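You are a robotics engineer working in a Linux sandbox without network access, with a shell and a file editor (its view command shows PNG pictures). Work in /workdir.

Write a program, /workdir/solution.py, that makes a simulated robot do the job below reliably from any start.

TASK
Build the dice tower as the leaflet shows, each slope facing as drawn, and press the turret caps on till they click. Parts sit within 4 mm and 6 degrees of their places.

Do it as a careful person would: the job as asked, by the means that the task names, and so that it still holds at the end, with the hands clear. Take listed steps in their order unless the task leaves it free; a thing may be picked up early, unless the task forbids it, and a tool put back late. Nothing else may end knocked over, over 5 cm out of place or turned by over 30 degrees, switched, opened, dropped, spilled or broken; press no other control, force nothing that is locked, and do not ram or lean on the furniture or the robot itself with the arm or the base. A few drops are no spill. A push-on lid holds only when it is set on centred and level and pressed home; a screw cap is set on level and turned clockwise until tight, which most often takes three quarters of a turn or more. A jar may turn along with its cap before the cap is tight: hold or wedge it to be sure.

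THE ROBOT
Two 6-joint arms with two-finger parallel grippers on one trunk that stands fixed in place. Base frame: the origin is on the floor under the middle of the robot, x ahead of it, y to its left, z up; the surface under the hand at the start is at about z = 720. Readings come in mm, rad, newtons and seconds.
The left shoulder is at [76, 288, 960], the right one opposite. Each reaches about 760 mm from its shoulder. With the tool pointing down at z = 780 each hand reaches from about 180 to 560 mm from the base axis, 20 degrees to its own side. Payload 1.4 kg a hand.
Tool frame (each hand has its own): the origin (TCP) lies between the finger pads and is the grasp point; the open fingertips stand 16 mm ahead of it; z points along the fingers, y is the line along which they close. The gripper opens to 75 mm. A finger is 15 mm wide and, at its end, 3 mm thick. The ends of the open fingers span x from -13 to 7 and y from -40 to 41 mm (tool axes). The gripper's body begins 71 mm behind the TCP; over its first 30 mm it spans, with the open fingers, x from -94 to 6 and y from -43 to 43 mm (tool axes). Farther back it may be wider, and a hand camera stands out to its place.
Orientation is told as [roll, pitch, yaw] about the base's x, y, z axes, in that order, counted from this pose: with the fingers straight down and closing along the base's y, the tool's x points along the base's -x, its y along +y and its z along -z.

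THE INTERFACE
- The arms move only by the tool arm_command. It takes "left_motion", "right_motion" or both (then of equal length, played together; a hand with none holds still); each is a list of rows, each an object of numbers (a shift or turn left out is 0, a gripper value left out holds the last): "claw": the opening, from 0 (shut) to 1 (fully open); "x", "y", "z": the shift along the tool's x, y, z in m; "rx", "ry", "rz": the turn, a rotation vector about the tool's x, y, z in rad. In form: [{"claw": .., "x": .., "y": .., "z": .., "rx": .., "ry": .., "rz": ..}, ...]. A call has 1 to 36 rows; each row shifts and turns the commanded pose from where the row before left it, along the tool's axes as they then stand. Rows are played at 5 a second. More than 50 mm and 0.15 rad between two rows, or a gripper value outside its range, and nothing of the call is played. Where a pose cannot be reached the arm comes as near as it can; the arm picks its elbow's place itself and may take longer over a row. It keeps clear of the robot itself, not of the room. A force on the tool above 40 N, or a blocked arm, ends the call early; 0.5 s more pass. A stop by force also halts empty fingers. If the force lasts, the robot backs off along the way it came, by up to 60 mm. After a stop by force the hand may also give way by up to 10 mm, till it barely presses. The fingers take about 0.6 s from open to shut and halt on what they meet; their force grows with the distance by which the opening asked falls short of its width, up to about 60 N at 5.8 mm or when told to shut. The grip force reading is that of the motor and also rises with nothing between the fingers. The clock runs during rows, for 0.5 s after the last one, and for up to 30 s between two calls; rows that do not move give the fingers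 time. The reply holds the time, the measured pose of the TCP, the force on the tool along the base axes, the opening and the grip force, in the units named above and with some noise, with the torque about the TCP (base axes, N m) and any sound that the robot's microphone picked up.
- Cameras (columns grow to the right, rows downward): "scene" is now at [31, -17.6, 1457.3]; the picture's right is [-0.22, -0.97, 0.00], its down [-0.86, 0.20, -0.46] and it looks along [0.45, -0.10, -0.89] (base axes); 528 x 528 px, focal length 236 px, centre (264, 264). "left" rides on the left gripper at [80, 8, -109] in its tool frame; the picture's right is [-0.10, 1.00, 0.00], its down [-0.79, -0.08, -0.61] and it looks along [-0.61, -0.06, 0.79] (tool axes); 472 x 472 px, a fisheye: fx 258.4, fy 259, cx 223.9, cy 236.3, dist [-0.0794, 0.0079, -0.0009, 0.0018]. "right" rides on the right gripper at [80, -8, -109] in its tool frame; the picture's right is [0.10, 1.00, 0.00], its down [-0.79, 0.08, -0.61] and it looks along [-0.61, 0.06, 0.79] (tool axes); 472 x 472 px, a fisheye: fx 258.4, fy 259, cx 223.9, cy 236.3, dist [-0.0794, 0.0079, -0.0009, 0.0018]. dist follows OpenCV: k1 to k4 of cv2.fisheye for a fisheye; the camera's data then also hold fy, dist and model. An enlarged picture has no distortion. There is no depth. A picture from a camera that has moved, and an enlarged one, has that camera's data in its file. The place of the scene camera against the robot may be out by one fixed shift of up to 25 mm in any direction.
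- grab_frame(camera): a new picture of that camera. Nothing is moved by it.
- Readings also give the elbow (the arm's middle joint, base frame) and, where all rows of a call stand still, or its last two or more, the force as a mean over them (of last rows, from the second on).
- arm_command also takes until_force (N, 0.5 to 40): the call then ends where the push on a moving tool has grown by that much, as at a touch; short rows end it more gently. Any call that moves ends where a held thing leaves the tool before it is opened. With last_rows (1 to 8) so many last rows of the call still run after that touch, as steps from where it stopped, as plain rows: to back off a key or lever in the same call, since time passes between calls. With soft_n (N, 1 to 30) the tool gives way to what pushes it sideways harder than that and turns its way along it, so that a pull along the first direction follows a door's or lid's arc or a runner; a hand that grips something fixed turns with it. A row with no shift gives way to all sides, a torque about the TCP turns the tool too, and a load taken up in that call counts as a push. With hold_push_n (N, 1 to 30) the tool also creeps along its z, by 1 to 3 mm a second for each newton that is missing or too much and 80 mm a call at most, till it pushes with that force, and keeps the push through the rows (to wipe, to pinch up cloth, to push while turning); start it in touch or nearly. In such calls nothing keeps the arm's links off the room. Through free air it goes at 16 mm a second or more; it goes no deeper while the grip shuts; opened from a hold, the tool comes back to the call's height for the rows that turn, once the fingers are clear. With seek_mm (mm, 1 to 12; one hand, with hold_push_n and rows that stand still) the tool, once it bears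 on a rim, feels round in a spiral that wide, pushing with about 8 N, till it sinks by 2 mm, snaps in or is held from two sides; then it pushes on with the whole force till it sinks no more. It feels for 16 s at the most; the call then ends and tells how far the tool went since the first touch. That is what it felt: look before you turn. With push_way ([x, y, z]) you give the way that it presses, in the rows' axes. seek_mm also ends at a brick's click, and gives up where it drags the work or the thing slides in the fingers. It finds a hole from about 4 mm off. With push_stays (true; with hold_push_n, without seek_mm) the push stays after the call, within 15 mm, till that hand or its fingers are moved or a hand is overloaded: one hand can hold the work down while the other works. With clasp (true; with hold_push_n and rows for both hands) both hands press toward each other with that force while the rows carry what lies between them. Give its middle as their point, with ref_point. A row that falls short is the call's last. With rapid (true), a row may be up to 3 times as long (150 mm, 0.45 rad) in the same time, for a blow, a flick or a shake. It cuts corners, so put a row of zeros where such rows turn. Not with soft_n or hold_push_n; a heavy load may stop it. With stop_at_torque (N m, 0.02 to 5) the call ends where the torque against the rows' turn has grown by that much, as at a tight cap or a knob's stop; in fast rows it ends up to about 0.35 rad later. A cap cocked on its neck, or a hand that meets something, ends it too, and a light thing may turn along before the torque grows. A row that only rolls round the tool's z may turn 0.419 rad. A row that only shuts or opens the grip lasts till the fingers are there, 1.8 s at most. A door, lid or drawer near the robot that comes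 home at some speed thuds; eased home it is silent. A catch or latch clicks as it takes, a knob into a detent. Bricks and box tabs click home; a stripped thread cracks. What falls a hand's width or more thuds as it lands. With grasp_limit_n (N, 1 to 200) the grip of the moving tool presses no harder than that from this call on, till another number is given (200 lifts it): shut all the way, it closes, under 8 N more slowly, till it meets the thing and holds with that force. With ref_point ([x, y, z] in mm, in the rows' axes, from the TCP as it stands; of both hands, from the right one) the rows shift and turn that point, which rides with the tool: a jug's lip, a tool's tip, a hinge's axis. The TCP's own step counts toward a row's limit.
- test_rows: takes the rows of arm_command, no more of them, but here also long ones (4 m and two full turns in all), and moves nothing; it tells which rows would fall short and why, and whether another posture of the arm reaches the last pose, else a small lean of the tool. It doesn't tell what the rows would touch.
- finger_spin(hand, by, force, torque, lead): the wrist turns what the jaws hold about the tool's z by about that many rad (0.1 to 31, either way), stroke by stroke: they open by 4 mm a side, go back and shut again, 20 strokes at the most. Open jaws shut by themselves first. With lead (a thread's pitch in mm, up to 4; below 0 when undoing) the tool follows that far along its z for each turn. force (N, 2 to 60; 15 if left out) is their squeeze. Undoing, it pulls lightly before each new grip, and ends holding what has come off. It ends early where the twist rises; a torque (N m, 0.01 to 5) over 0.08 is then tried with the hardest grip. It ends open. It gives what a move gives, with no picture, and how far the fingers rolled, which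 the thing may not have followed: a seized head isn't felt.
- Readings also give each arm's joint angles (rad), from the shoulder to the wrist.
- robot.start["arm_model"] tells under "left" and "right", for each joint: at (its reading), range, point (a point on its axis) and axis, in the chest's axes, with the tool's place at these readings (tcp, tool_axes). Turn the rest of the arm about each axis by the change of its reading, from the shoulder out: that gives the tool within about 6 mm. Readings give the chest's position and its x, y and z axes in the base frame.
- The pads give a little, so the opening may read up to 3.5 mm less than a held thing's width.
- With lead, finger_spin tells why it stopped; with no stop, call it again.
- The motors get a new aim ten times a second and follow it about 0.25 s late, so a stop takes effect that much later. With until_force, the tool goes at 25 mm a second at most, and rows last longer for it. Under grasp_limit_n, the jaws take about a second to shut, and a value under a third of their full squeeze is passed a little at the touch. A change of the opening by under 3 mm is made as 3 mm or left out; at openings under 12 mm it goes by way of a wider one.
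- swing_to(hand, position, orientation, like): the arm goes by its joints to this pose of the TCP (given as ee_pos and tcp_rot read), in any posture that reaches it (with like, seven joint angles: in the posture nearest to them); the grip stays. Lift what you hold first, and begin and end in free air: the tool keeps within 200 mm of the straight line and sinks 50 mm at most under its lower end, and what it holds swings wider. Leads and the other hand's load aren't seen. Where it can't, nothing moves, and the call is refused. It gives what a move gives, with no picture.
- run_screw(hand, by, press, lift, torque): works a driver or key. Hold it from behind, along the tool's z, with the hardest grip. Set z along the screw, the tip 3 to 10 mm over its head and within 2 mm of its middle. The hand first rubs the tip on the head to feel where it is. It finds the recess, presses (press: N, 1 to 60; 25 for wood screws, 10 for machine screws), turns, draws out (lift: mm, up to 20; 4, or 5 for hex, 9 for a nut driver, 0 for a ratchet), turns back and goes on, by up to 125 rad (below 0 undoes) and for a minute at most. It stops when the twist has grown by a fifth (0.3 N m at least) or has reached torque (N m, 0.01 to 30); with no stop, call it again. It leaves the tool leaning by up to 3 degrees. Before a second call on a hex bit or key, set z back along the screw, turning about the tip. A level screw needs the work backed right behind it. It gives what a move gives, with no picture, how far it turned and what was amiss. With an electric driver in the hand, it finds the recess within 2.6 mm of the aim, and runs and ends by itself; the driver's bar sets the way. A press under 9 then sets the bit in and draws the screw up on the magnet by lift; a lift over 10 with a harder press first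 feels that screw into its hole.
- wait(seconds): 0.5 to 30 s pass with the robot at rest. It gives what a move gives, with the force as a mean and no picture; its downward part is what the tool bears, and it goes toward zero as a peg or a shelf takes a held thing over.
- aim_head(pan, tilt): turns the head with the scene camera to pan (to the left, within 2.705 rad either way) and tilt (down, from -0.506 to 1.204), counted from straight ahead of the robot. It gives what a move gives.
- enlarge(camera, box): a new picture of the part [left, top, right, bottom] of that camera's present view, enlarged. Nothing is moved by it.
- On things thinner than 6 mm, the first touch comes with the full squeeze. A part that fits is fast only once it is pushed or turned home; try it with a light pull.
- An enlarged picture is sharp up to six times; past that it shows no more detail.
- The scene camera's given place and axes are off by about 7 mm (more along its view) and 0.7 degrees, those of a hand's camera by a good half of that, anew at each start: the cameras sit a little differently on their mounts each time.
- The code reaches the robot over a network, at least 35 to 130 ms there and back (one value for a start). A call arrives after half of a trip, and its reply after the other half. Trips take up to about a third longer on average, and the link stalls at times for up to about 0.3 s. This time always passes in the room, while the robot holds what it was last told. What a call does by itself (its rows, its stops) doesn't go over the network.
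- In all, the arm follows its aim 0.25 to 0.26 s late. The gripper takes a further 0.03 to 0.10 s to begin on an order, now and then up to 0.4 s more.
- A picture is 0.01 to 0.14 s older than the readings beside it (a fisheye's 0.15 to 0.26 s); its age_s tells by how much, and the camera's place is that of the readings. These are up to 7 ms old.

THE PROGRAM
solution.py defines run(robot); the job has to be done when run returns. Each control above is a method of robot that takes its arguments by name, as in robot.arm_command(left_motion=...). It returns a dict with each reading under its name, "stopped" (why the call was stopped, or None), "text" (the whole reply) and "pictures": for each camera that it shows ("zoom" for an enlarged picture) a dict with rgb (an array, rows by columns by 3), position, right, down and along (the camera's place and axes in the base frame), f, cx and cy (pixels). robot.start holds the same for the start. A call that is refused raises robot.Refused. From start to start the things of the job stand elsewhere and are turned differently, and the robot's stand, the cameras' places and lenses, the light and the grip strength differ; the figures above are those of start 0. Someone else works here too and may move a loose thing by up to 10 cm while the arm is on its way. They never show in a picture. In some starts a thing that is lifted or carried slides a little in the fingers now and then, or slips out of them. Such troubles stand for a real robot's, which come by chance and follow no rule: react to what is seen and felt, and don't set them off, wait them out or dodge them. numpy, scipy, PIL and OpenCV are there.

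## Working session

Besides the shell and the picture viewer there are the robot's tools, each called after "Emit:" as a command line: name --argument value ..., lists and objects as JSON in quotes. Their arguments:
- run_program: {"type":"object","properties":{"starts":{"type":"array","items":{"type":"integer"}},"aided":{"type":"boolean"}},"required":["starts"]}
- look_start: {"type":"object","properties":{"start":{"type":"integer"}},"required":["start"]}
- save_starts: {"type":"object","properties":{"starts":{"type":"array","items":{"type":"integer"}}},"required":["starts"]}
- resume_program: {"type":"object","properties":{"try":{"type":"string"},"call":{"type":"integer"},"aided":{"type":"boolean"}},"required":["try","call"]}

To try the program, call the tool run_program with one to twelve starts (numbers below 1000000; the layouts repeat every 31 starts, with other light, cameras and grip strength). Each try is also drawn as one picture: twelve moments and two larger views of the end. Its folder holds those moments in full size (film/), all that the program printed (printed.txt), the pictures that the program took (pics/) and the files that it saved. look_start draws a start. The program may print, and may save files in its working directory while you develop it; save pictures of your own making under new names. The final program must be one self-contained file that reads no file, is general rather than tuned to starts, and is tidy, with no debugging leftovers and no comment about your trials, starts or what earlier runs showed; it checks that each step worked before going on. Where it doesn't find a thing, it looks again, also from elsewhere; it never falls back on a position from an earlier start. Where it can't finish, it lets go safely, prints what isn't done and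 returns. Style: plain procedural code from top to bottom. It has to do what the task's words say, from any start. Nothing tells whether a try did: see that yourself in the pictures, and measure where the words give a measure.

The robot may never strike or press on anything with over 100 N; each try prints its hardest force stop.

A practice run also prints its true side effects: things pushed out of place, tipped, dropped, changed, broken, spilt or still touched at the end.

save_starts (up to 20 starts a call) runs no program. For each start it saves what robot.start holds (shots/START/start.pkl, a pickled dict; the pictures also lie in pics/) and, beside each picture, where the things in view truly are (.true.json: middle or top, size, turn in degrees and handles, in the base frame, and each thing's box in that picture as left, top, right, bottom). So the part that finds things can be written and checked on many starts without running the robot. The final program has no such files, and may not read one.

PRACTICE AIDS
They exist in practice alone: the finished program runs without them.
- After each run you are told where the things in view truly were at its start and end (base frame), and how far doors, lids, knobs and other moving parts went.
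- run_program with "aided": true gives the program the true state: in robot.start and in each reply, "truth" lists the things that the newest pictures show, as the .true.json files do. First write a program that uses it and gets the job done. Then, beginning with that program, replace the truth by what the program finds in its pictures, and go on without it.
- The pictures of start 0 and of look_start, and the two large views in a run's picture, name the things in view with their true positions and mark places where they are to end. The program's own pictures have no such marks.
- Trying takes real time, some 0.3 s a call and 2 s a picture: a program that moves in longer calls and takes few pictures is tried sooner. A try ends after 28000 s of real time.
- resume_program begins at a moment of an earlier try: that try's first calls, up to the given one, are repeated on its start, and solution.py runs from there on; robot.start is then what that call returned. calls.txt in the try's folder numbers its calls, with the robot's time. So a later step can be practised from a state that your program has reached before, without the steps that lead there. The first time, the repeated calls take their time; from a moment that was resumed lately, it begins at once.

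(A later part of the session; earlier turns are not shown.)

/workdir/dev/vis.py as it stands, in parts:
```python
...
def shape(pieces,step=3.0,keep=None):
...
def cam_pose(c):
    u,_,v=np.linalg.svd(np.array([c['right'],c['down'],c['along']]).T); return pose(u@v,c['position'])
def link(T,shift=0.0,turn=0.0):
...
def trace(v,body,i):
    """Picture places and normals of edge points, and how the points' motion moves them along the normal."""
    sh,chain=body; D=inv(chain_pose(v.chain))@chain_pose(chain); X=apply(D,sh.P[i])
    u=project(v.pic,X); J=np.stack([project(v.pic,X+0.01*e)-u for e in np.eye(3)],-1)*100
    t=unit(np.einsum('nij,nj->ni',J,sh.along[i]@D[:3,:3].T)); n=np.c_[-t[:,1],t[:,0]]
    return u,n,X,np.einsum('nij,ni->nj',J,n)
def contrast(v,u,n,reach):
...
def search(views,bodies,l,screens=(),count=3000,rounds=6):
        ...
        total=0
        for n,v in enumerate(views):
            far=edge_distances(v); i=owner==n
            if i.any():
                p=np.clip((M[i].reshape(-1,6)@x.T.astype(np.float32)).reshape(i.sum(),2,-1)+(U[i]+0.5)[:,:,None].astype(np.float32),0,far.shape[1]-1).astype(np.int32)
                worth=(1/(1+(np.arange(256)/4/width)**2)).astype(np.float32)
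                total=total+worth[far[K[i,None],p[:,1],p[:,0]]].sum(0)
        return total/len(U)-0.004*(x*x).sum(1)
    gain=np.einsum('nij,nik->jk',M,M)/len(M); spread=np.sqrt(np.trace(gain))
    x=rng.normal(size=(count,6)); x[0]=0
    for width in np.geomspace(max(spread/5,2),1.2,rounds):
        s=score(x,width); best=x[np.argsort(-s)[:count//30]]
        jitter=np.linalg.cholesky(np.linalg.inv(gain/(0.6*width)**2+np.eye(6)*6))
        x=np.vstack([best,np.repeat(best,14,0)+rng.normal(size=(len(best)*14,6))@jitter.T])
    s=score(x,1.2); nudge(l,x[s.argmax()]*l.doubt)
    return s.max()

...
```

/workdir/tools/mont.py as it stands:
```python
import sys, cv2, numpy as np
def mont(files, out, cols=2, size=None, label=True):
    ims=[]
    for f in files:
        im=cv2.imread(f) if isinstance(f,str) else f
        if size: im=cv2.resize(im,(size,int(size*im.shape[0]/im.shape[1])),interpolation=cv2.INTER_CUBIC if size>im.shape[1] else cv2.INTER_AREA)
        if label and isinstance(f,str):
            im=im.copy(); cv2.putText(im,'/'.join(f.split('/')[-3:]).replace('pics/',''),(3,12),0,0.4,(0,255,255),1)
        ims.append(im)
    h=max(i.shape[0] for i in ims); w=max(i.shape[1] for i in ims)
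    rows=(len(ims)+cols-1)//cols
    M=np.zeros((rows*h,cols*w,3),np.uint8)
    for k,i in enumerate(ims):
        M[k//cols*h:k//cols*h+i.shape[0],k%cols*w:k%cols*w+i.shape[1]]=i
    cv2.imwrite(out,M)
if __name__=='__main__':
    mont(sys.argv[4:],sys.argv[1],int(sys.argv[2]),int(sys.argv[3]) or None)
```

View /workdir/v/a.png

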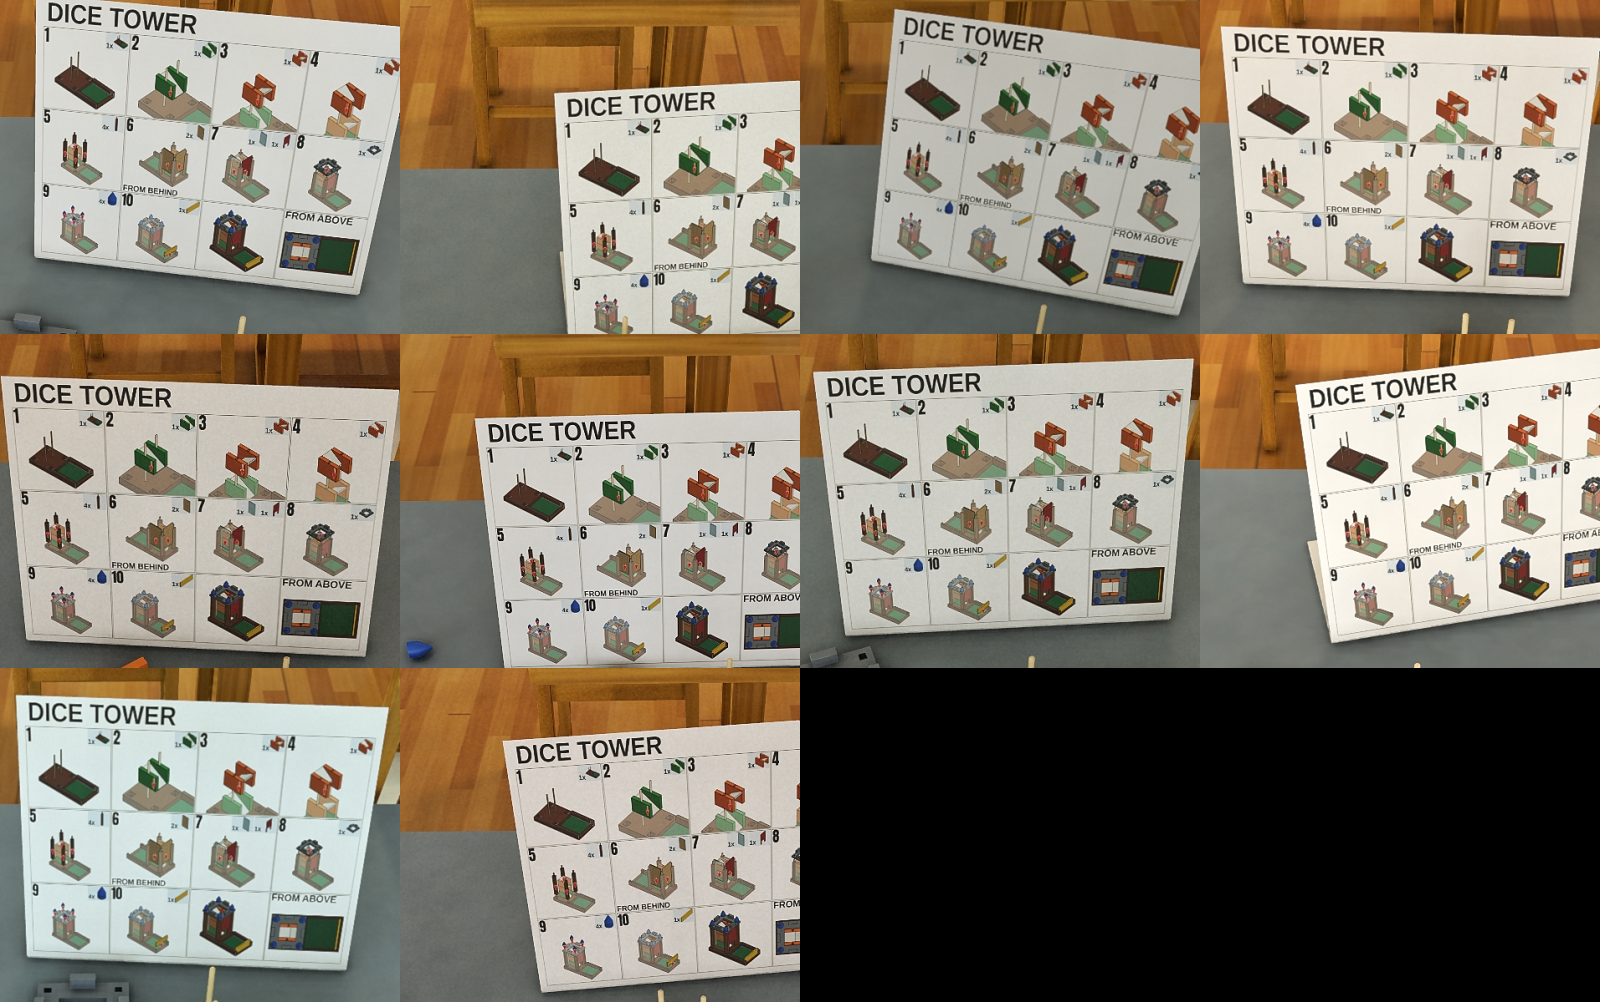

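View /workdir/v/b.png

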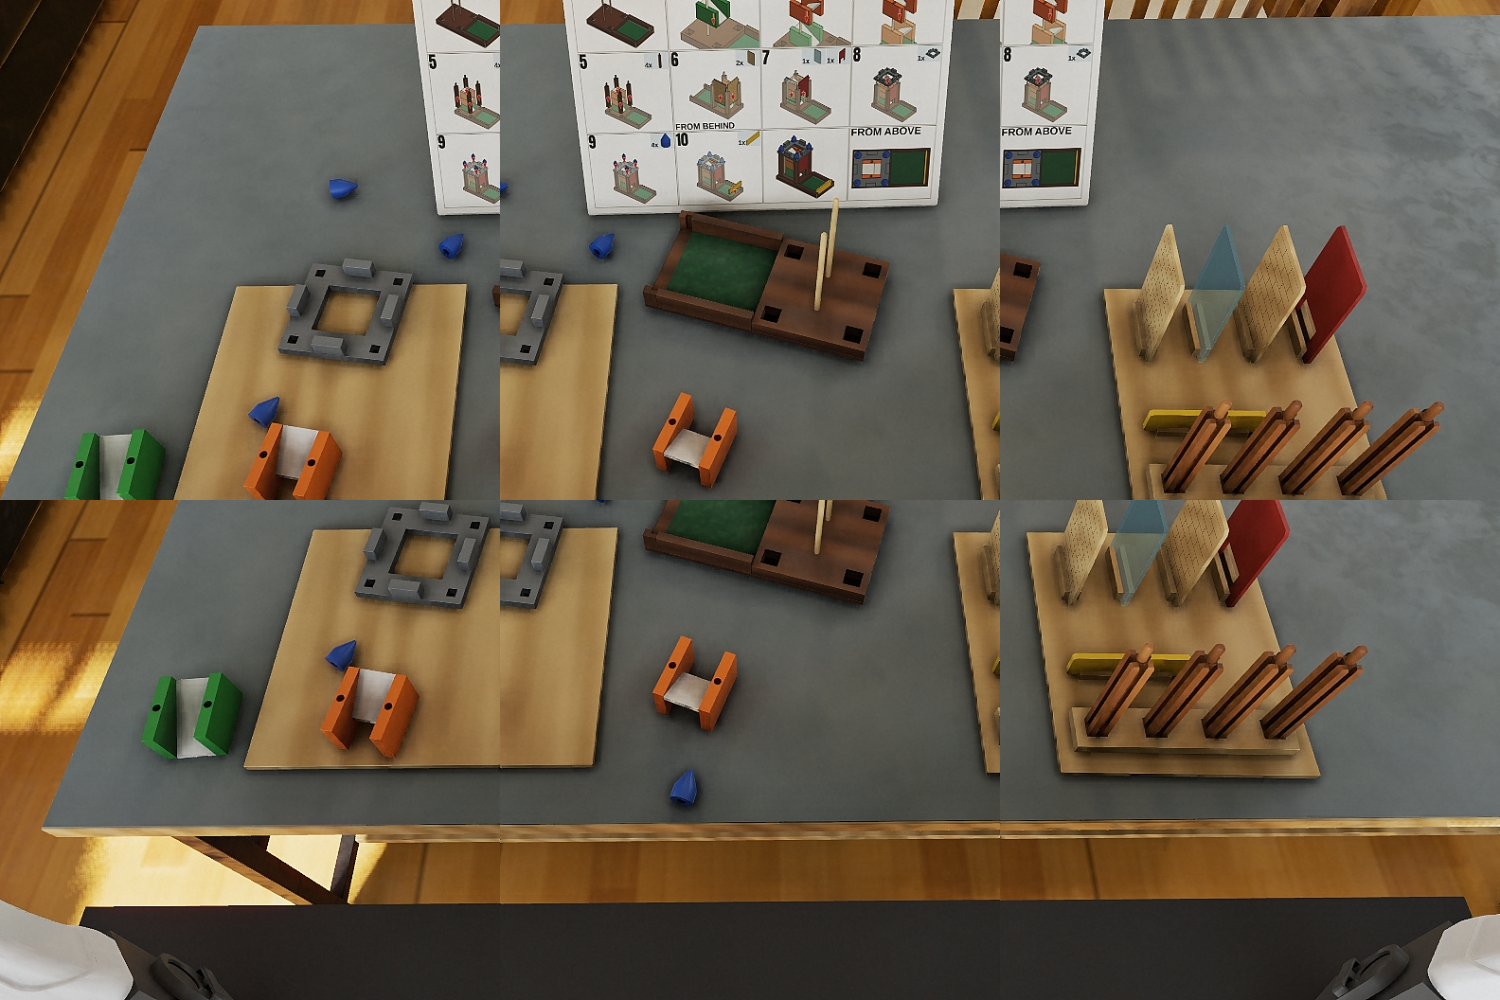

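```bash
mkdir -p /workdir/src; cd /workdir
cat > src/0_head.py <<'E'
"""Builds the dice tower of the leaflet.

Every part is found by fitting its edge model to the pictures. The base is set down where both
arms reach it well. Each part is then taken, lined up over its place under the eyes of both hand
cameras, lowered and checked. Lengths are in mm, angles in rad, and poses are 4 x 4 matrices.
"""
from itertools import product
from types import SimpleNamespace as Record

import cv2
import numpy as np
from scipy.optimize import least_squares
from scipy.spatial import ConvexHull
from scipy.spatial.transform import Rotation

TABLE = 720.0
BOARD = 8.0
X, Y, Z = 0, 1, 2
UP = np.array([0.0, 0.0, 1.0])
SIGNS = (-1, 1)

world = Record()


class Trouble(Exception):
    """A step did not work as it should."""


# ---------------------------------------------------------------- poses

def shift(x=0.0, y=0.0, z=0.0):
    T = np.eye(4)
    T[:3, 3] = x, y, z
    return T


def turn(axis, angle):
    """A turn about one axis; an array of angles gives an array of poses."""
    T = np.tile(np.eye(4), np.shape(angle) + (1, 1))
    i, j = (axis + 1) % 3, (axis + 2) % 3
    T[..., i, i] = T[..., j, j] = np.cos(angle)
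    T[..., j, i] = np.sin(angle)
    T[..., i, j] = -np.sin(angle)
    return T


def inverse(T):
    out = T.copy()
    out[..., :3, :3] = np.swapaxes(T[..., :3, :3], -1, -2)
    out[..., :3, 3] = -np.einsum("...ij,...j->...i", out[..., :3, :3], T[..., :3, 3])
    return out


def moved(T, points):
    points = np.asarray(points, float)
    if points.ndim == 1:
        return T[..., :3, :3] @ points + T[..., :3, 3]
    return points @ np.swapaxes(T[..., :3, :3], -1, -2) + T[..., None, :3, 3]


def from_step(step):
    """The pose of six numbers: a shift and a rotation vector."""
    T = shift(*step[:3])
    T[:3, :3] = Rotation.from_rotvec(step[3:]).as_matrix()
    return T


def to_step(T):
    return np.r_[T[:3, 3], Rotation.from_matrix(T[:3, :3]).as_rotvec()]


def length(v):
    return np.linalg.norm(v, axis=-1)


def unit(v):
    return v / (length(v)[..., None] + 1e-12)


def heading(T):
    return np.arctan2(T[1, 0], T[0, 0])


def spins(count, axis=Z):
    return turn(axis, np.arange(count) * 2 * np.pi / count)
E
cat > src/1_parts.py <<'E'


# ---------------------------------------------------------------- models of the parts

def solid(points, paint=None):
    """A convex piece: its planes, its edges with the normals on both sides, and spots on its faces."""
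    points = np.array(points, float)
    hull = ConvexHull(points)
    normals = hull.equations[:, :3]
    lines = [(points[corners[k - 1]], points[corners[k - 2]], normals[i], normals[j])
             for i, (corners, near) in enumerate(zip(hull.simplices, hull.neighbors))
             for k, j in enumerate(near) if j > i and normals[i] @ normals[j] < 0.9999]
    planes = hull.equations[np.unique(hull.equations.round(4) + 0.0, axis=0, return_index=True)[1]]
    corners = points[hull.simplices]
    areas = length(np.cross(corners[:, 1] - corners[:, 0], corners[:, 2] - corners[:, 0]))
    dice = np.random.default_rng(0)
    faces = dice.choice(len(areas), int(hull.area / 12) + 1, p=areas / areas.sum())
    spots = np.einsum("ni,nij->nj", dice.dirichlet((1, 1, 1), len(faces)), corners[faces])
    return Record(planes=planes, points=points, lines=lines, spots=spots, normals=normals[faces], paint=paint)


def block(xs, ys, zs, paint=None):
    return solid(list(product(xs, ys, zs)), paint)


def prism(profile, ys, paint):
    return solid([(x, y, z) for x, z in profile for y in ys], paint)


def rod(x, y, profile, paint=None):
    return solid([(x + r * np.cos(a), y + r * np.sin(a), z)
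                  for r, z in profile for a in np.arange(24) * np.pi / 12], paint)


def outline(points, side=1):
    """The rim of a hole or patch in a level face that looks up (side 1) or down (-1)."""
    points = np.array(points, float)
    return Record(planes=None, lines=[(a, b, side * UP, side * UP) for a, b in zip(points, np.roll(points, -1, 0))])


def square(x, y, z, half, side=1):
    return outline([(x + a * half, y + b * half, z) for a, b in ((-1, -1), (1, -1), (1, 1), (-1, 1))], side)


def circle(x, y, z, radius, side=1):
    return outline([(x + radius * np.cos(a), y + radius * np.sin(a), z) for a in np.arange(16) * np.pi / 8], side)


def inside(solids, points):
    hit = np.zeros(len(points), bool)
    for piece in solids:
        hit |= (points @ piece.planes[:, :3].T + piece.planes[:, 3]).max(1) < 0
    return hit


def model(pieces, spacing=2.0):
    """Joins pieces: points along the edges that show, spots on the outer faces, and boxes to keep clear of."""
    solids = [piece for piece in pieces if piece.planes is not None]
    rows = []
    for piece in pieces:
        for a, b, left, right in piece.lines:
            count = max(1, round(length(b - a) / spacing))
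            rows += [np.r_[a + (b - a) * (k + 0.5) / count, unit(b - a), left, right] for k in range(count)]
    edges, along, left, right = np.split(np.array(rows), 4, axis=1)
    bend = (left * right).sum(1)
    filled = sum(inside(solids, edges + 0.1 * (i * left + j * right)) for i, j in ((1, 1), (1, -1), (-1, 1)))
    keep = (bend > 0.9999) | (filled % 2 == 0) | (bend > 0.3) & ~inside(solids, edges + 0.1 * (left + right))
    spots = np.vstack([piece.spots for piece in solids])
    normals = np.vstack([piece.normals for piece in solids])
    paints = np.concatenate([[piece.paint] * len(piece.spots) for piece in solids])
    outer = np.random.default_rng(0).permutation(np.flatnonzero(~inside(solids, spots + 0.1 * normals)))
    corners = np.vstack([piece.points for piece in solids])
    return Record(solids=solids, edges=edges[keep], along=along[keep], left=left[keep], right=right[keep],
                  smooth=((bend > 0.8) & (bend < 0.9999))[keep],
                  spots=spots[outer], normals=normals[outer], paints=paints[outer],
                  corners=corners, middle=(corners.min(0) + corners.max(0)) / 2,
                  radius=length(np.ptp(corners, axis=0)) / 2,
                  boxes=np.array([(piece.points.min(0), piece.points.max(0)) for piece in solids]))


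def base_model():
    pieces = [block((-62, 62), (-62, 62), (0, 20), "brown"), block((62, 170), (-52, 52), (0, 6.4), "felt"),
              block((170, 186), (-52, 52), (0, 6), "brown")]
    for s in SIGNS:
        pieces += [block((62, 170.7), (s * 52, s * 62), (0, 26.8), "brown"),
                   block((170.7, 178), (s * 57.5, s * 62), (0, 26.8), "brown"),
                   block((178, 186), (s * 52, s * 62), (0, 26.8), "brown"),
                   rod(0, s * 23.5, [(3, 20), (3, 140), (1.3, 144)], "dowel"),
                   square(45, s * 45, 20, 9.3), square(-45, s * 45, 20, 9.3)]
    return model(pieces, 3.0)


def slope_model(paint, profile):
    pieces = [prism(profile, (-18, 18), "pale")]
    for s in SIGNS:
        pieces += [block((-33, 33), (s * 18, s * 29), (0, 44), paint),
                   circle(0, s * 23.5, 44, 3.65), circle(0, s * 23.5, 0, 3.65, -1)]
    return model(pieces)


def post_model():
    pieces = [block((-9, 9), (-9, 9), (0, 14), "wood"), block((-4.5, 4.5), (-4.5, 4.5), (14, 147), "wood"),
              rod(0, 0, [(4, 147), (4, 167), (3, 171)], "wood")]
    for a, b in product(SIGNS, SIGNS):
        pieces.append(solid([(a * x, b * y, z) for z, groove in ((14, 2.55), (144, 2.55), (147, 3.55))
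                             for x in (groove, 9) for y in (groove, 9)], "wood"))
    return model(pieces)


def plate_model(paint, half, thick, height, foot=(3, 6), head=(3, 6), notch=(0, 0)):
    """An upright plate with cut corners and perhaps a notch in its lower edge."""
    side = [(half - foot[0], 0), (half, foot[1]), (half, height - head[1]), (half - head[0], height)]
    ys = (-thick / 2, thick / 2)
    if not notch[0]:
        return model([prism([(s * x, z) for s in SIGNS for x, z in side], ys, paint)])
    legs = [prism([(s * x, z) for x, z in side + [(notch[0], height), (notch[0], 0)]], ys, paint) for s in SIGNS]
    return model(legs + [block((-notch[0], notch[0]), ys, (notch[1], height), paint)])


def crown_model():
    pieces = [square(a * 45, b * 45, z, 4.8, side) for a, b in product(SIGNS, SIGNS) for z, side in ((10, 1), (0, -1))]
    for s in SIGNS:
        pieces += [block((-58, 58), (s * 30, s * 58), (0, 10), "grey"), block((s * 30, s * 58), (-30, 30), (0, 10), "grey"),
                   block((-16, 16), (s * 46, s * 58), (10, 26), "grey"), block((s * 46, s * 58), (-16, 16), (10, 26), "grey")]
    return model(pieces)


def cap_model():
    return model([rod(0, 0, [(11, 0), (11, 13), (1.3, 30.5)], "blue"), circle(0, 0, 0, 4.1, -1)], 1.5)


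UPRIGHT, OVER = np.eye(4), turn(X, np.pi)
FLAT, PRONE = turn(X, np.pi / 2), turn(Y, np.pi / 2)
TUMBLED = [UPRIGHT, OVER, FLAT, inverse(FLAT), PRONE, inverse(PRONE)]

# rests: the ways it can lie, the usual one first. folds: how many turns about its z look alike.
KINDS = dict(
    base=Record(model=base_model(), paint="brown", rests=[UPRIGHT], folds=1),
    ramp=Record(model=slope_model("green", [(-33, 0), (-33, 36), (33, 1), (33, 0)]), paint="green", rests=TUMBLED, folds=1),
    chute=Record(model=slope_model("orange", [(-33, 43.5), (8, 20), (5.5, 15.7), (-33, 37.8)]), paint="orange",
                 rests=TUMBLED, folds=1),
    post=Record(model=post_model(), paint="wood", rests=[UPRIGHT, PRONE], folds=4),
    wall=Record(model=plate_model("brick", 40, 4, 133), paint="brick", rests=[UPRIGHT, FLAT], folds=2),
    window=Record(model=plate_model("glass", 40, 4, 133), paint="glass", rests=[UPRIGHT, FLAT], folds=2),
    gate=Record(model=plate_model("red", 40, 4, 133, notch=(24, 36)), paint="red", rests=[UPRIGHT, FLAT], folds=2),
    crown=Record(model=crown_model(), paint="grey", rests=[UPRIGHT, OVER], folds=4),
    cap=Record(model=cap_model(), paint="blue", rests=[UPRIGHT, PRONE, turn(Y, 2.08)], folds=24),
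    fence=Record(model=plate_model("yellow", 56.5, 6, 34, (3, 4), (3, 4)), paint="yellow", rests=[UPRIGHT, FLAT], folds=2),
)
E
cat > src/2_vision.py <<'E'


# ---------------------------------------------------------------- fitting models to pictures

def link(pose, mm=0.0, degrees=0.0):
    """A pose that a fit may change, with its doubt along and about its own axes."""
    return Record(pose=pose.copy(), doubt=np.r_[np.ones(3) * mm, np.radians(np.ones(3) * degrees)])


def hinge(pose, point, mm, degrees):
    """A chain for a pose that is in doubt about a given point, in the axes that the pose is given in."""
    return [link(shift(*point), mm, degrees), link(shift(*-np.asarray(point)) @ pose)]


def chained(chain):
    T = np.eye(4)
    for part in chain:
        T = T @ part.pose
    return T


def body(shape, chain):
    return Record(model=shape, chain=chain)


def camera_pose(picture):
    u, _, v = np.linalg.svd(np.array([picture["right"], picture["down"], picture["along"]]).T)
    T = shift(*picture["position"])
    T[:3, :3] = u @ v
    return T


def as_view(picture, chain):
    light = cv2.GaussianBlur(picture["rgb"].astype(np.float32) ** 1.5 / 16, (0, 0), 0.7)
    return Record(rgb=picture["rgb"], light=light, chain=chain, far=None, f=picture["f"],
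                  centre=np.array([picture["cx"], picture["cy"]]) - 0.5, size=np.array(light.shape[1::-1]))


def pixels(view, points):
    """Where points, given in the camera's frame, lie in an enlarged picture."""
    return view.centre + view.f * points[..., :2] / np.maximum(points[..., 2:], 1e-3)


def hidden(solids, eyes, points):
    """Which of the points have one of the solids between them and the eye."""
    hit = np.zeros(len(points), bool)
    reach, ray = length(eyes - points), unit(eyes - points)
    for piece in solids:
        middle = piece.points.mean(0)
        radius = length(piece.points - middle).max()
        ahead = ((middle - points) * ray).sum(1)
        i = np.flatnonzero(~hit & (length(middle - points) ** 2 - ahead ** 2 < radius ** 2) & (ahead > -radius))
        if len(i):
            rate = ray[i] @ piece.planes[:, :3].T
            t = -(points[i] @ piece.planes[:, :3].T + piece.planes[:, 3] + 0.15) / np.where(np.abs(rate) < 1e-9, 1e-9, rate)
            enter, leave = np.where(rate <= -1e-9, t, 0).max(1), np.where(rate > -1e-9, t, 1e9).min(1)
            hit[i] = np.maximum(enter, 0) < np.minimum(leave, reach[i])
    return hit


def facing_edges(shape, eyes):
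    ray = unit(eyes[..., None, :] - shape.edges)
    left, right = (ray * shape.left).sum(-1), (ray * shape.right).sum(-1)
    across = np.abs((ray * shape.along).sum(-1)) < 0.985
    return np.where(shape.smooth, left * right < 0, np.maximum(left, right) > 0.02) & across


def in_sight(view, thing, points, i, screens):
    """Those of the thing's points, numbered i, that lie in the picture with nothing in front of them."""
    pose, camera = chained(thing.chain), chained(view.chain)
    u = pixels(view, moved(inverse(camera) @ pose, points[i]))
    i = i[((u > 4) & (u < view.size - 5)).all(1)]
    for screen in screens:
        if len(i):
            into = inverse(chained(screen.chain))
            i = i[~hidden(screen.model.solids, moved(into, camera[:3, 3]), moved(into @ pose, points[i]))]
    return i


def seen_edges(view, thing, screens):
    eye = moved(inverse(chained(thing.chain)), chained(view.chain)[:3, 3])
    return in_sight(view, thing, thing.model.edges, np.flatnonzero(facing_edges(thing.model, eye)), screens)


def trace(view, thing, i):
    """Edge points in the picture: pixels, normals, places before the camera, and pixels along the normal per mm."""
    into = inverse(chained(view.chain)) @ chained(thing.chain)
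    places = moved(into, thing.model.edges[i])
    u = pixels(view, places)
    slope = np.stack([pixels(view, places + 0.01 * axis) - u for axis in np.eye(3)], -1) * 100
    way = unit(np.einsum("nij,nj->ni", slope, thing.model.along[i] @ into[:3, :3].T))
    normal = np.c_[-way[:, 1], way[:, 0]]
    return u, normal, places, np.einsum("nij,ni->nj", slope, normal)


def nearest_edge(view, u, normal, reach):
    """How many pixels along its normal each point is from a step in colour, and how strong that is."""
    offsets = np.arange(-2 * reach - 1, 2 * reach + 2) * 0.5
    strip = 0
    for aside in (-1.5, 0, 1.5):
        p = ((u + aside * normal[:, ::-1] * (1, -1))[:, None] + normal[:, None] * offsets[:, None]).astype(np.float32)
        strip = strip + cv2.remap(view.light, p[..., 0], p[..., 1], cv2.INTER_LINEAR, borderMode=cv2.BORDER_REPLICATE)
    step = length((strip[:, 2:] - strip[:, :-2]) / (strip.mean(1, keepdims=True) + 60))
    peak = (step[:, 1:-1] >= step[:, :-2]) & (step[:, 1:-1] > step[:, 2:])
    k = np.argmax(peak * np.sqrt(np.minimum(step[:, 1:-1], 0.25)) * np.exp(-(offsets[2:-2] / reach) ** 2), axis=1)
    row = np.arange(len(u))
    a, b, c = step[row, k], step[row, k + 1], step[row, k + 2]
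    return offsets[k + 2] + 0.25 * np.clip((a - c) / np.minimum(a - 2 * b + c, -1e-6), -1, 1), b * peak[row, k]


def fit(views, bodies, screens=(), reaches=(6, 4, 3, 3, 2, 2)):
    """Moves all links in doubt till model edges lie on picture edges, and notes on each body how well they do."""
    chains = [item.chain for item in [*views, *bodies]]
    links = list({id(part): part for chain in chains for part in chain if part.doubt.any()}.values())
    column = {id(part): 6 * k for k, part in enumerate(links)}
    first = [inverse(part.pose) for part in links]
    prior = np.concatenate([1 / np.maximum(part.doubt, 1e-5) ** 2 for part in links])
    for thing in bodies:
        thing.agree, thing.count = 0.0, 0
    for number, reach in enumerate(reaches):
        if number in (0, len(reaches) // 2):
            pairs = [(view, k, seen_edges(view, thing, [*bodies, *screens])) for view in views for k, thing in enumerate(bodies)]
        found = []
        for view, k, i in pairs:
            if len(i):
                u, normal, places, gain = trace(view, bodies[k], i)
                camera = chained(view.chain)
                places, gain, rows = moved(camera, places), gain @ camera[:3, :3].T, np.zeros((len(i), len(prior)))
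                for sign, chain in ((1, bodies[k].chain), (-1, view.chain)):
                    for depth, part in enumerate(chain):
                        if id(part) in column:
                            frame = chained(chain[:depth + 1])
                            local, at = gain @ frame[:3, :3], column[id(part)]
                            rows[:, at:at + 6] += sign * np.c_[local, np.cross(moved(inverse(frame), places), local)]
                found.append((rows, *nearest_edge(view, u, normal, reach), np.full(len(i), k)))
        if not found:
            return
        rows, miss, strength, owner = map(np.concatenate, zip(*found))
        used = np.concatenate([to_step(before @ part.pose) for before, part in zip(first, links)])
        change = np.zeros(len(prior))
        for width in (0.6, 0.35, 0.25):
            weight = np.clip((strength - 0.015) / 0.08, 0, 1) / (1 + ((miss - rows @ change) / (width * reach)) ** 2) ** 2
            change = np.linalg.solve(rows.T @ (rows * weight[:, None]) + np.diag(prior), rows.T @ (weight * miss) - prior * used)
        for part in links:
            part.pose = part.pose @ from_step(change[column[id(part)]:][:6])
    good = (np.abs(miss - rows @ change) < 0.9) & (strength > 0.03)
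    for k, thing in enumerate(bodies):
        thing.count = (owner == k).sum()
        thing.agree = good[owner == k].sum() / max(thing.count, 1)


def edge_distances(view):
    """For each of eight directions, how far (in quarter pixels) every pixel is from an edge that runs that way."""
    if view.far is None:
        level = cv2.GaussianBlur(np.log(view.light + 20), (0, 0), 0.7)
        gx, gy = cv2.Sobel(level, cv2.CV_32F, 1, 0), cv2.Sobel(level, cv2.CV_32F, 0, 1)
        xx, xy, yy = (np.einsum("ijk,ijk->ij", a, b) for a, b in ((gx, gx), (gx, gy), (gy, gy)))
        way, size = 0.5 * np.arctan2(2 * xy, xx - yy), 125 * np.sqrt(xx + yy)
        edge = cv2.Canny((size * np.cos(way)).astype(np.int16), (size * np.sin(way)).astype(np.int16), 25, 45, L2gradient=True)
        rows, columns = np.nonzero(edge)
        view.far = np.empty((8, *edge.shape), np.uint8)
        for k in range(8):
            near, free = np.cos(2 * way[rows, columns] - k * np.pi / 4) > 0.8, np.ones_like(edge)
            free[rows[near], columns[near]] = 0
            view.far[k] = np.minimum(cv2.distanceTransform(free, cv2.DIST_L2, 3) * 4, 255)
    return view.far


def direction_number(normal):
    return np.round(np.arctan2(normal[..., 1], normal[..., 0]) * 8 / np.pi).astype(int) % 8


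def edge_worth(width):
    return (1 / (1 + (np.arange(256) / 4 / width) ** 2)).astype(np.float32)


def search(views, bodies, loose, screens=(), count=3000):
    """Moves one link, anywhere within its doubt, to where the most model edges lie near picture edges."""
    dice, found = np.random.default_rng(0), []
    for (number, view), thing in product(enumerate(views), bodies):
        on_body, on_view = ([part is loose for part in item.chain] for item in (thing, view))
        i = seen_edges(view, thing, [*bodies, *screens]) if any(on_body) != any(on_view) else []
        if len(i):
            sign, chain = (1, thing.chain[:on_body.index(True) + 1]) if any(on_body) else (-1, view.chain[:on_view.index(True) + 1])
            u, normal, places, _ = trace(view, thing, i)
            into = inverse(chained(view.chain)) @ chained(chain)
            local = moved(inverse(into), places)
            motions = [*np.eye(3), *(np.cross(axis, local) for axis in np.eye(3))]
            slope = np.stack([pixels(view, moved(into, local + sign * 1e-4 * motion)) - u for motion in motions], -1) * 1e4
            found.append((u, slope * loose.doubt, direction_number(normal), np.full(len(i), number)))
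    if not found:
        return
    u, slope, direction, owner = map(np.concatenate, zip(*found))
    some = dice.permutation(len(u))[:240]
    u, slope, direction, owner = u[some], slope[some], direction[some], owner[some]

    def score(trials, width):
        total = 0
        for number, view in enumerate(views):
            i = owner == number
            p = (slope[i] @ trials.T + u[i, :, None] + 0.5).astype(np.int32).clip(0, view.size[:, None] - 1)
            total = total + edge_worth(width)[edge_distances(view)[direction[i, None], p[:, 1], p[:, 0]]].sum(0)
        return total / len(u) - 0.004 * (trials ** 2).sum(1)

    gain = np.einsum("nij,nik->jk", slope, slope) / len(u)
    trials = np.vstack([np.zeros(6), dice.normal(size=(count, 6))])
    for width in np.geomspace(max(np.sqrt(np.trace(gain)) / 5, 2), 1.2, 6):
        best = trials[np.argsort(-score(trials, width))[:count // 30]]
        jitter = np.linalg.cholesky(np.linalg.inv(gain / (0.6 * width) ** 2 + 6 * np.eye(6)))
        trials = np.vstack([best, np.repeat(best, 14, 0) + dice.normal(size=(14 * len(best), 6)) @ jitter.T])
    loose.pose = loose.pose @ from_step(trials[score(trials, 1.2).argmax()] * loose.doubt)
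E
cat > tools/build.py <<'E'
import glob,sys
def source(): return ''.join(open(f).read() for f in sorted(glob.glob('/workdir/src/[0-9]*.py')))
if __name__=='__main__':
    s=source()
    if len(sys.argv)>1: s+='\n\nMODE=%r\n'%sys.argv[1:]+open('/workdir/tools/tail.py').read()
    open('/workdir/solution.py','w').write(s); print(s.count('\n'),'lines')
E
cat > tools/sol.py <<'E'
import os; os.environ['OPENBLAS_NUM_THREADS']='1'
import glob,pickle,time,sys,json
for _f in sorted(glob.glob('/workdir/src/[0-9]*.py')): exec(compile(open(_f).read(),_f,'exec'))
from mont import mont
np.set_printoptions(linewidth=200,suppress=True,precision=2)
def load(run): return {e['n']:e for e in pickle.load(open(f'/workdir/runs/{run}/log.pkl','rb'))}
def pic(e): return list(e['r']['pictures'].values())[0]
def draw(v,bodies,screens=(),scale=1,crop=None,im=None):
    if im is None: im=cv2.resize(np.ascontiguousarray(v.rgb[:,:,::-1]),None,fx=scale,fy=scale,interpolation=cv2.INTER_CUBIC)
    U=[]
    for b in bodies:
        i=seen_edges(v,b,[*bodies,*screens])
        if not len(i): continue
        u,n,_,_=trace(v,b,i); d,s=nearest_edge(v,u,n,2); U.append(u)
        for p,dd,ss in zip((u+.5)*scale-.5,d,s):
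            cv2.circle(im,(int(round(p[0]*8)),int(round(p[1]*8))),5,(0,255,0) if abs(dd)<0.9 and ss>0.03 else (255,0,255),-1,cv2.LINE_AA,3)
    if crop and U:
        U=np.vstack(U)*scale; lo=np.maximum(U.min(0)-crop,0).astype(int); hi=(U.max(0)+crop).astype(int); im=im[lo[1]:hi[1],lo[0]:hi[0]]
    return im
NAMES={'dice tower base':'base','dice ramp':'ramp','dice chute':'chute','corner post':'post','wall panel':'wall','window panel':'window','gate panel':'gate','tower crown':'crown','end fence':'fence','turret cap':'cap'}
def true_pose(t):
    k=NAMES[t['name']]; return k,shift(*t['centre'])@turn(Z,np.radians(t['yaw']))@shift(*-KINDS[k].model.middle)
def mosaic(L):
    T=[pic(e) for e in L.values() if e['tag']=='tile']; lo=np.min([(-t['cx'],-t['cy']) for t in T],0); hi=np.max([(528-t['cx'],528-t['cy']) for t in T],0)
    im=np.zeros((int(hi[1]-lo[1])+1,int(hi[0]-lo[0])+1,3),np.uint8)
    for t in T:
        M=np.array([[1,0,-t['cx']-lo[0]],[0,1,-t['cy']-lo[1]]]); cv2.warpAffine(t['rgb'],M,im.shape[1::-1],im,cv2.INTER_CUBIC,cv2.BORDER_TRANSPARENT)
    return {**T[0],'rgb':im,'cx':-lo[0],'cy':-lo[1]}
E
cat > /tmp/c1.py <<'E'
import sys; sys.path.insert(0,'/workdir/tools')
t0=__import__('time').time()
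from sol import *
print(time.time()-t0,{k:(len(v.model.edges),len(v.model.spots)) for k,v in KINDS.items()})
C={}
for st in range(10):
    L=load(f'012_start{st}'); p=mosaic(L); cam=hinge(camera_pose(p),[450,0,720],14,0.8); v=as_view(p,cam)
    T=[true_pose(t) for t in L[0]['r']['truth'] if 'cap' not in t['name']]; B=[body(KINDS[k].model,hinge(P,moved(P,KINDS[k].model.middle),0.5,0.5)) for k,P in T]
    search([v],B,cam[0],count=9000); fit([v],B)
    for b in B: b.chain[0].doubt[:]=[2,2,2,.08,.08,.02]
    for b in B: search([v],[b],b.chain[0],B)
    cam[0].doubt[:]=0; fit([v],B)
    g=np.array([(x,y,720) for x in range(260,700,20) for y in range(-500,500,20)]); u=pixels(v,moved(inverse(chained(cam)),g)).astype(int).clip(0,v.size-1); c=v.rgb[u[:,1],u[:,0]].astype(float)
    ref=np.median(c[np.ptp(c,axis=1)<0.25*c.max(1)],0); print(st,to_step(cam[0].pose)[:3]-[450,0,720],ref,' '.join(f'{k}{b.agree:.2f}' for (k,_),b in zip(T,B)))
    for b in B:
        m=b.model; eye=moved(inverse(chained(b.chain)),chained(cam)[:3,3]); i=in_sight(v,b,m.spots,np.flatnonzero((unit(eye-m.spots)*m.normals).sum(1)>0.15),B)
        u=np.round(pixels(v,moved(inverse(chained(cam))@chained(b.chain),m.spots[i]))).astype(int)
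        for pn,c in zip(m.paints[i],v.rgb[u[:,1],u[:,0]]): C.setdefault(pn,[]).append(c/ref)
    blue=v.rgb[600:].reshape(-1,3)/ref; C.setdefault('blue',[]).extend(blue[(blue[:,2]>2*blue[:,0])&(blue[:,2]>0.5)&(blue[:,2]>1.5*blue[:,1])])
    C.setdefault('table',[]).extend(v.rgb[tuple(pixels(v,moved(inverse(chained(cam)),g)).astype(int).clip(0,v.size-1).T[::-1])]/ref)
    if st==3: cv2.imwrite('v/a.png',draw(v,B)[200:900])
C['board']=[c for c in C['table'] if c[0]>1.3 and c[0]>1.4*c[2]]; C['table']=[c for c in C['table'] if np.ptp(c)<0.2]
for k,c in C.items():
    c=np.array(c)+0.05; s=c.sum(1); f=np.c_[(c[:,0]-c[:,1])/s,(c[:,1]-c[:,2])/s,np.log(s/3)]; print(k,np.median(f,0),np.percentile(f,10,0),np.percentile(f,90,0))
E
python3 /tmp/c1.py
```

```text
0.6818418502807617 {'base': (3178, 7410), 'ramp': (594, 1720), 'chute': (714, 1642), 'post': (1340, 1354), 'wall': (428, 1907), 'window': (428, 1907), 'gate': (504, 1623), 'crown': (1256, 2722), 'cap': (664, 171), 'fence': (308, 780)}
0 [ -2.9   14.7  -24.12] [ 97. 103.  99.] base0.92 ramp0.97 chute0.93 chute0.95 post0.90 post0.91 post0.90 post0.96 wall0.93 wall0.98 gate0.96 window0.94 crown0.91 fence0.85
1 [-1.2  12.32 -8.39] [91. 94. 85.] base0.93 ramp0.98 chute0.96 chute1.00 post0.89 post0.91 post0.92 post0.90 wall0.92 wall0.97 gate0.93 window0.97 crown0.92 fence0.94
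2 [-13.97  13.33 -14.06] [85.  88.5 82. ] base0.88 ramp0.97 chute0.98 chute0.93 post0.91 post0.91 post0.87 post0.92 wall0.88 wall0.95 gate0.62 window0.86 crown0.88 fence0.85
3 [-6.58  7.8   2.7 ] [105. 106.  97.] base0.88 ramp0.94 chute0.95 chute0.95 post0.93 post0.90 post0.89 post0.92 wall0.92 wall0.95 gate0.93 window0.90 crown0.87 fence0.89
4 [19.45 15.84 -8.01] [89. 91. 86.] base0.88 ramp0.98 chute0.95 chute0.95 post0.91 post0.91 post0.90 post0.92 wall0.96 wall0.95 gate0.96 window0.98 crown0.88 fence0.87
5 [-5.35 13.98 -6.54] [88. 89. 83.] base0.93 ramp0.96 chute0.94 chute0.97 post0.91 post0.91 post0.91 post0.92 wall0.98 wall0.97 gate0.91 window0.98 crown0.96 fence0.93
6 [ -8.02  12.04 -12.73] [89. 93. 86.] base0.90 ramp0.99 chute0.93 chute0.97 post0.91 post0.86 post0.91 post0.91 wall0.94 wall0.93 gate0.94 window0.97 crown0.95 fence0.89
7 [ 8.35 -6.28 -5.67] [111. 114. 108.] base0.93 ramp0.95 chute0.96 chute0.96 post0.91 post0.91 post0.91 post0.92 wall0.98 wall0.94 gate0.94 window0.97 crown0.94 fence0.94
8 [-20.13  -8.66 -21.78] [ 90. 102.  98.] base0.90 ramp0.98 chute0.98 chute0.94 post0.89 post0.91 post0.90 post0.91 wall0.92 wall0.94 gate0.85 window0.91 crown0.91 fence0.95
9 [27.49 17.08  3.26] [90. 92. 86.] base0.88 ramp0.95 chute0.94 chute0.96 post0.93 post0.91 post0.92 post0.92 wall0.96 wall0.96 gate0.92 window0.97 crown0.94 fence0.93
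brown [ 0.16  0.08 -0.5 ] [ 0.12  0.05 -1.36] [ 0.21  0.11 -0.25]
felt [-0.16  0.16 -0.76] [-0.2   0.13 -1.3 ] [-0.13  0.2  -0.5 ]
dowel [0.06 0.08 0.55] [0.04 0.06 0.15] [0.09 0.1  0.69]
green [-0.28  0.28 -0.64] [-0.35  0.19 -1.25] [-0.15  0.33 -0.08]
pale [0.03 0.03 0.33] [ 0.   0.  -0.1] [0.08 0.05 0.64]
orange [ 0.34  0.16 -0.25] [ 0.26  0.1  -0.86] [0.4  0.19 0.22]
wood [ 0.22  0.13 -0.42] [ 0.17  0.08 -1.77] [0.37 0.17 0.12]
brick [0.09 0.11 0.29] [ 0.06  0.08 -0.22] [0.13 0.14 0.53]
red [ 0.47  0.04 -0.61] [ 0.29  0.02 -0.88] [ 0.51  0.07 -0.18]
glass [-0.03  0.02  0.05] [-0.08 -0.04 -0.07] [0.01 0.04 0.2 ]
grey [ 0.01 -0.   -0.06] [-0.   -0.02 -0.68] [0.03 0.01 0.17]
yellow [ 0.16  0.28 -0.47] [ 0.11  0.18 -1.01] [0.21 0.33 0.3 ]
blue [-0.08 -0.26 -0.19] [-0.1  -0.29 -0.6 ] [-0.06 -0.21  0.08]
table [ 0.   -0.    0.04] [-0.01 -0.01 -0.37] [0.01 0.02 0.19]
board [0.1  0.11 0.3 ] [0.07 0.09 0.08] [0.14 0.13 0.46]
```

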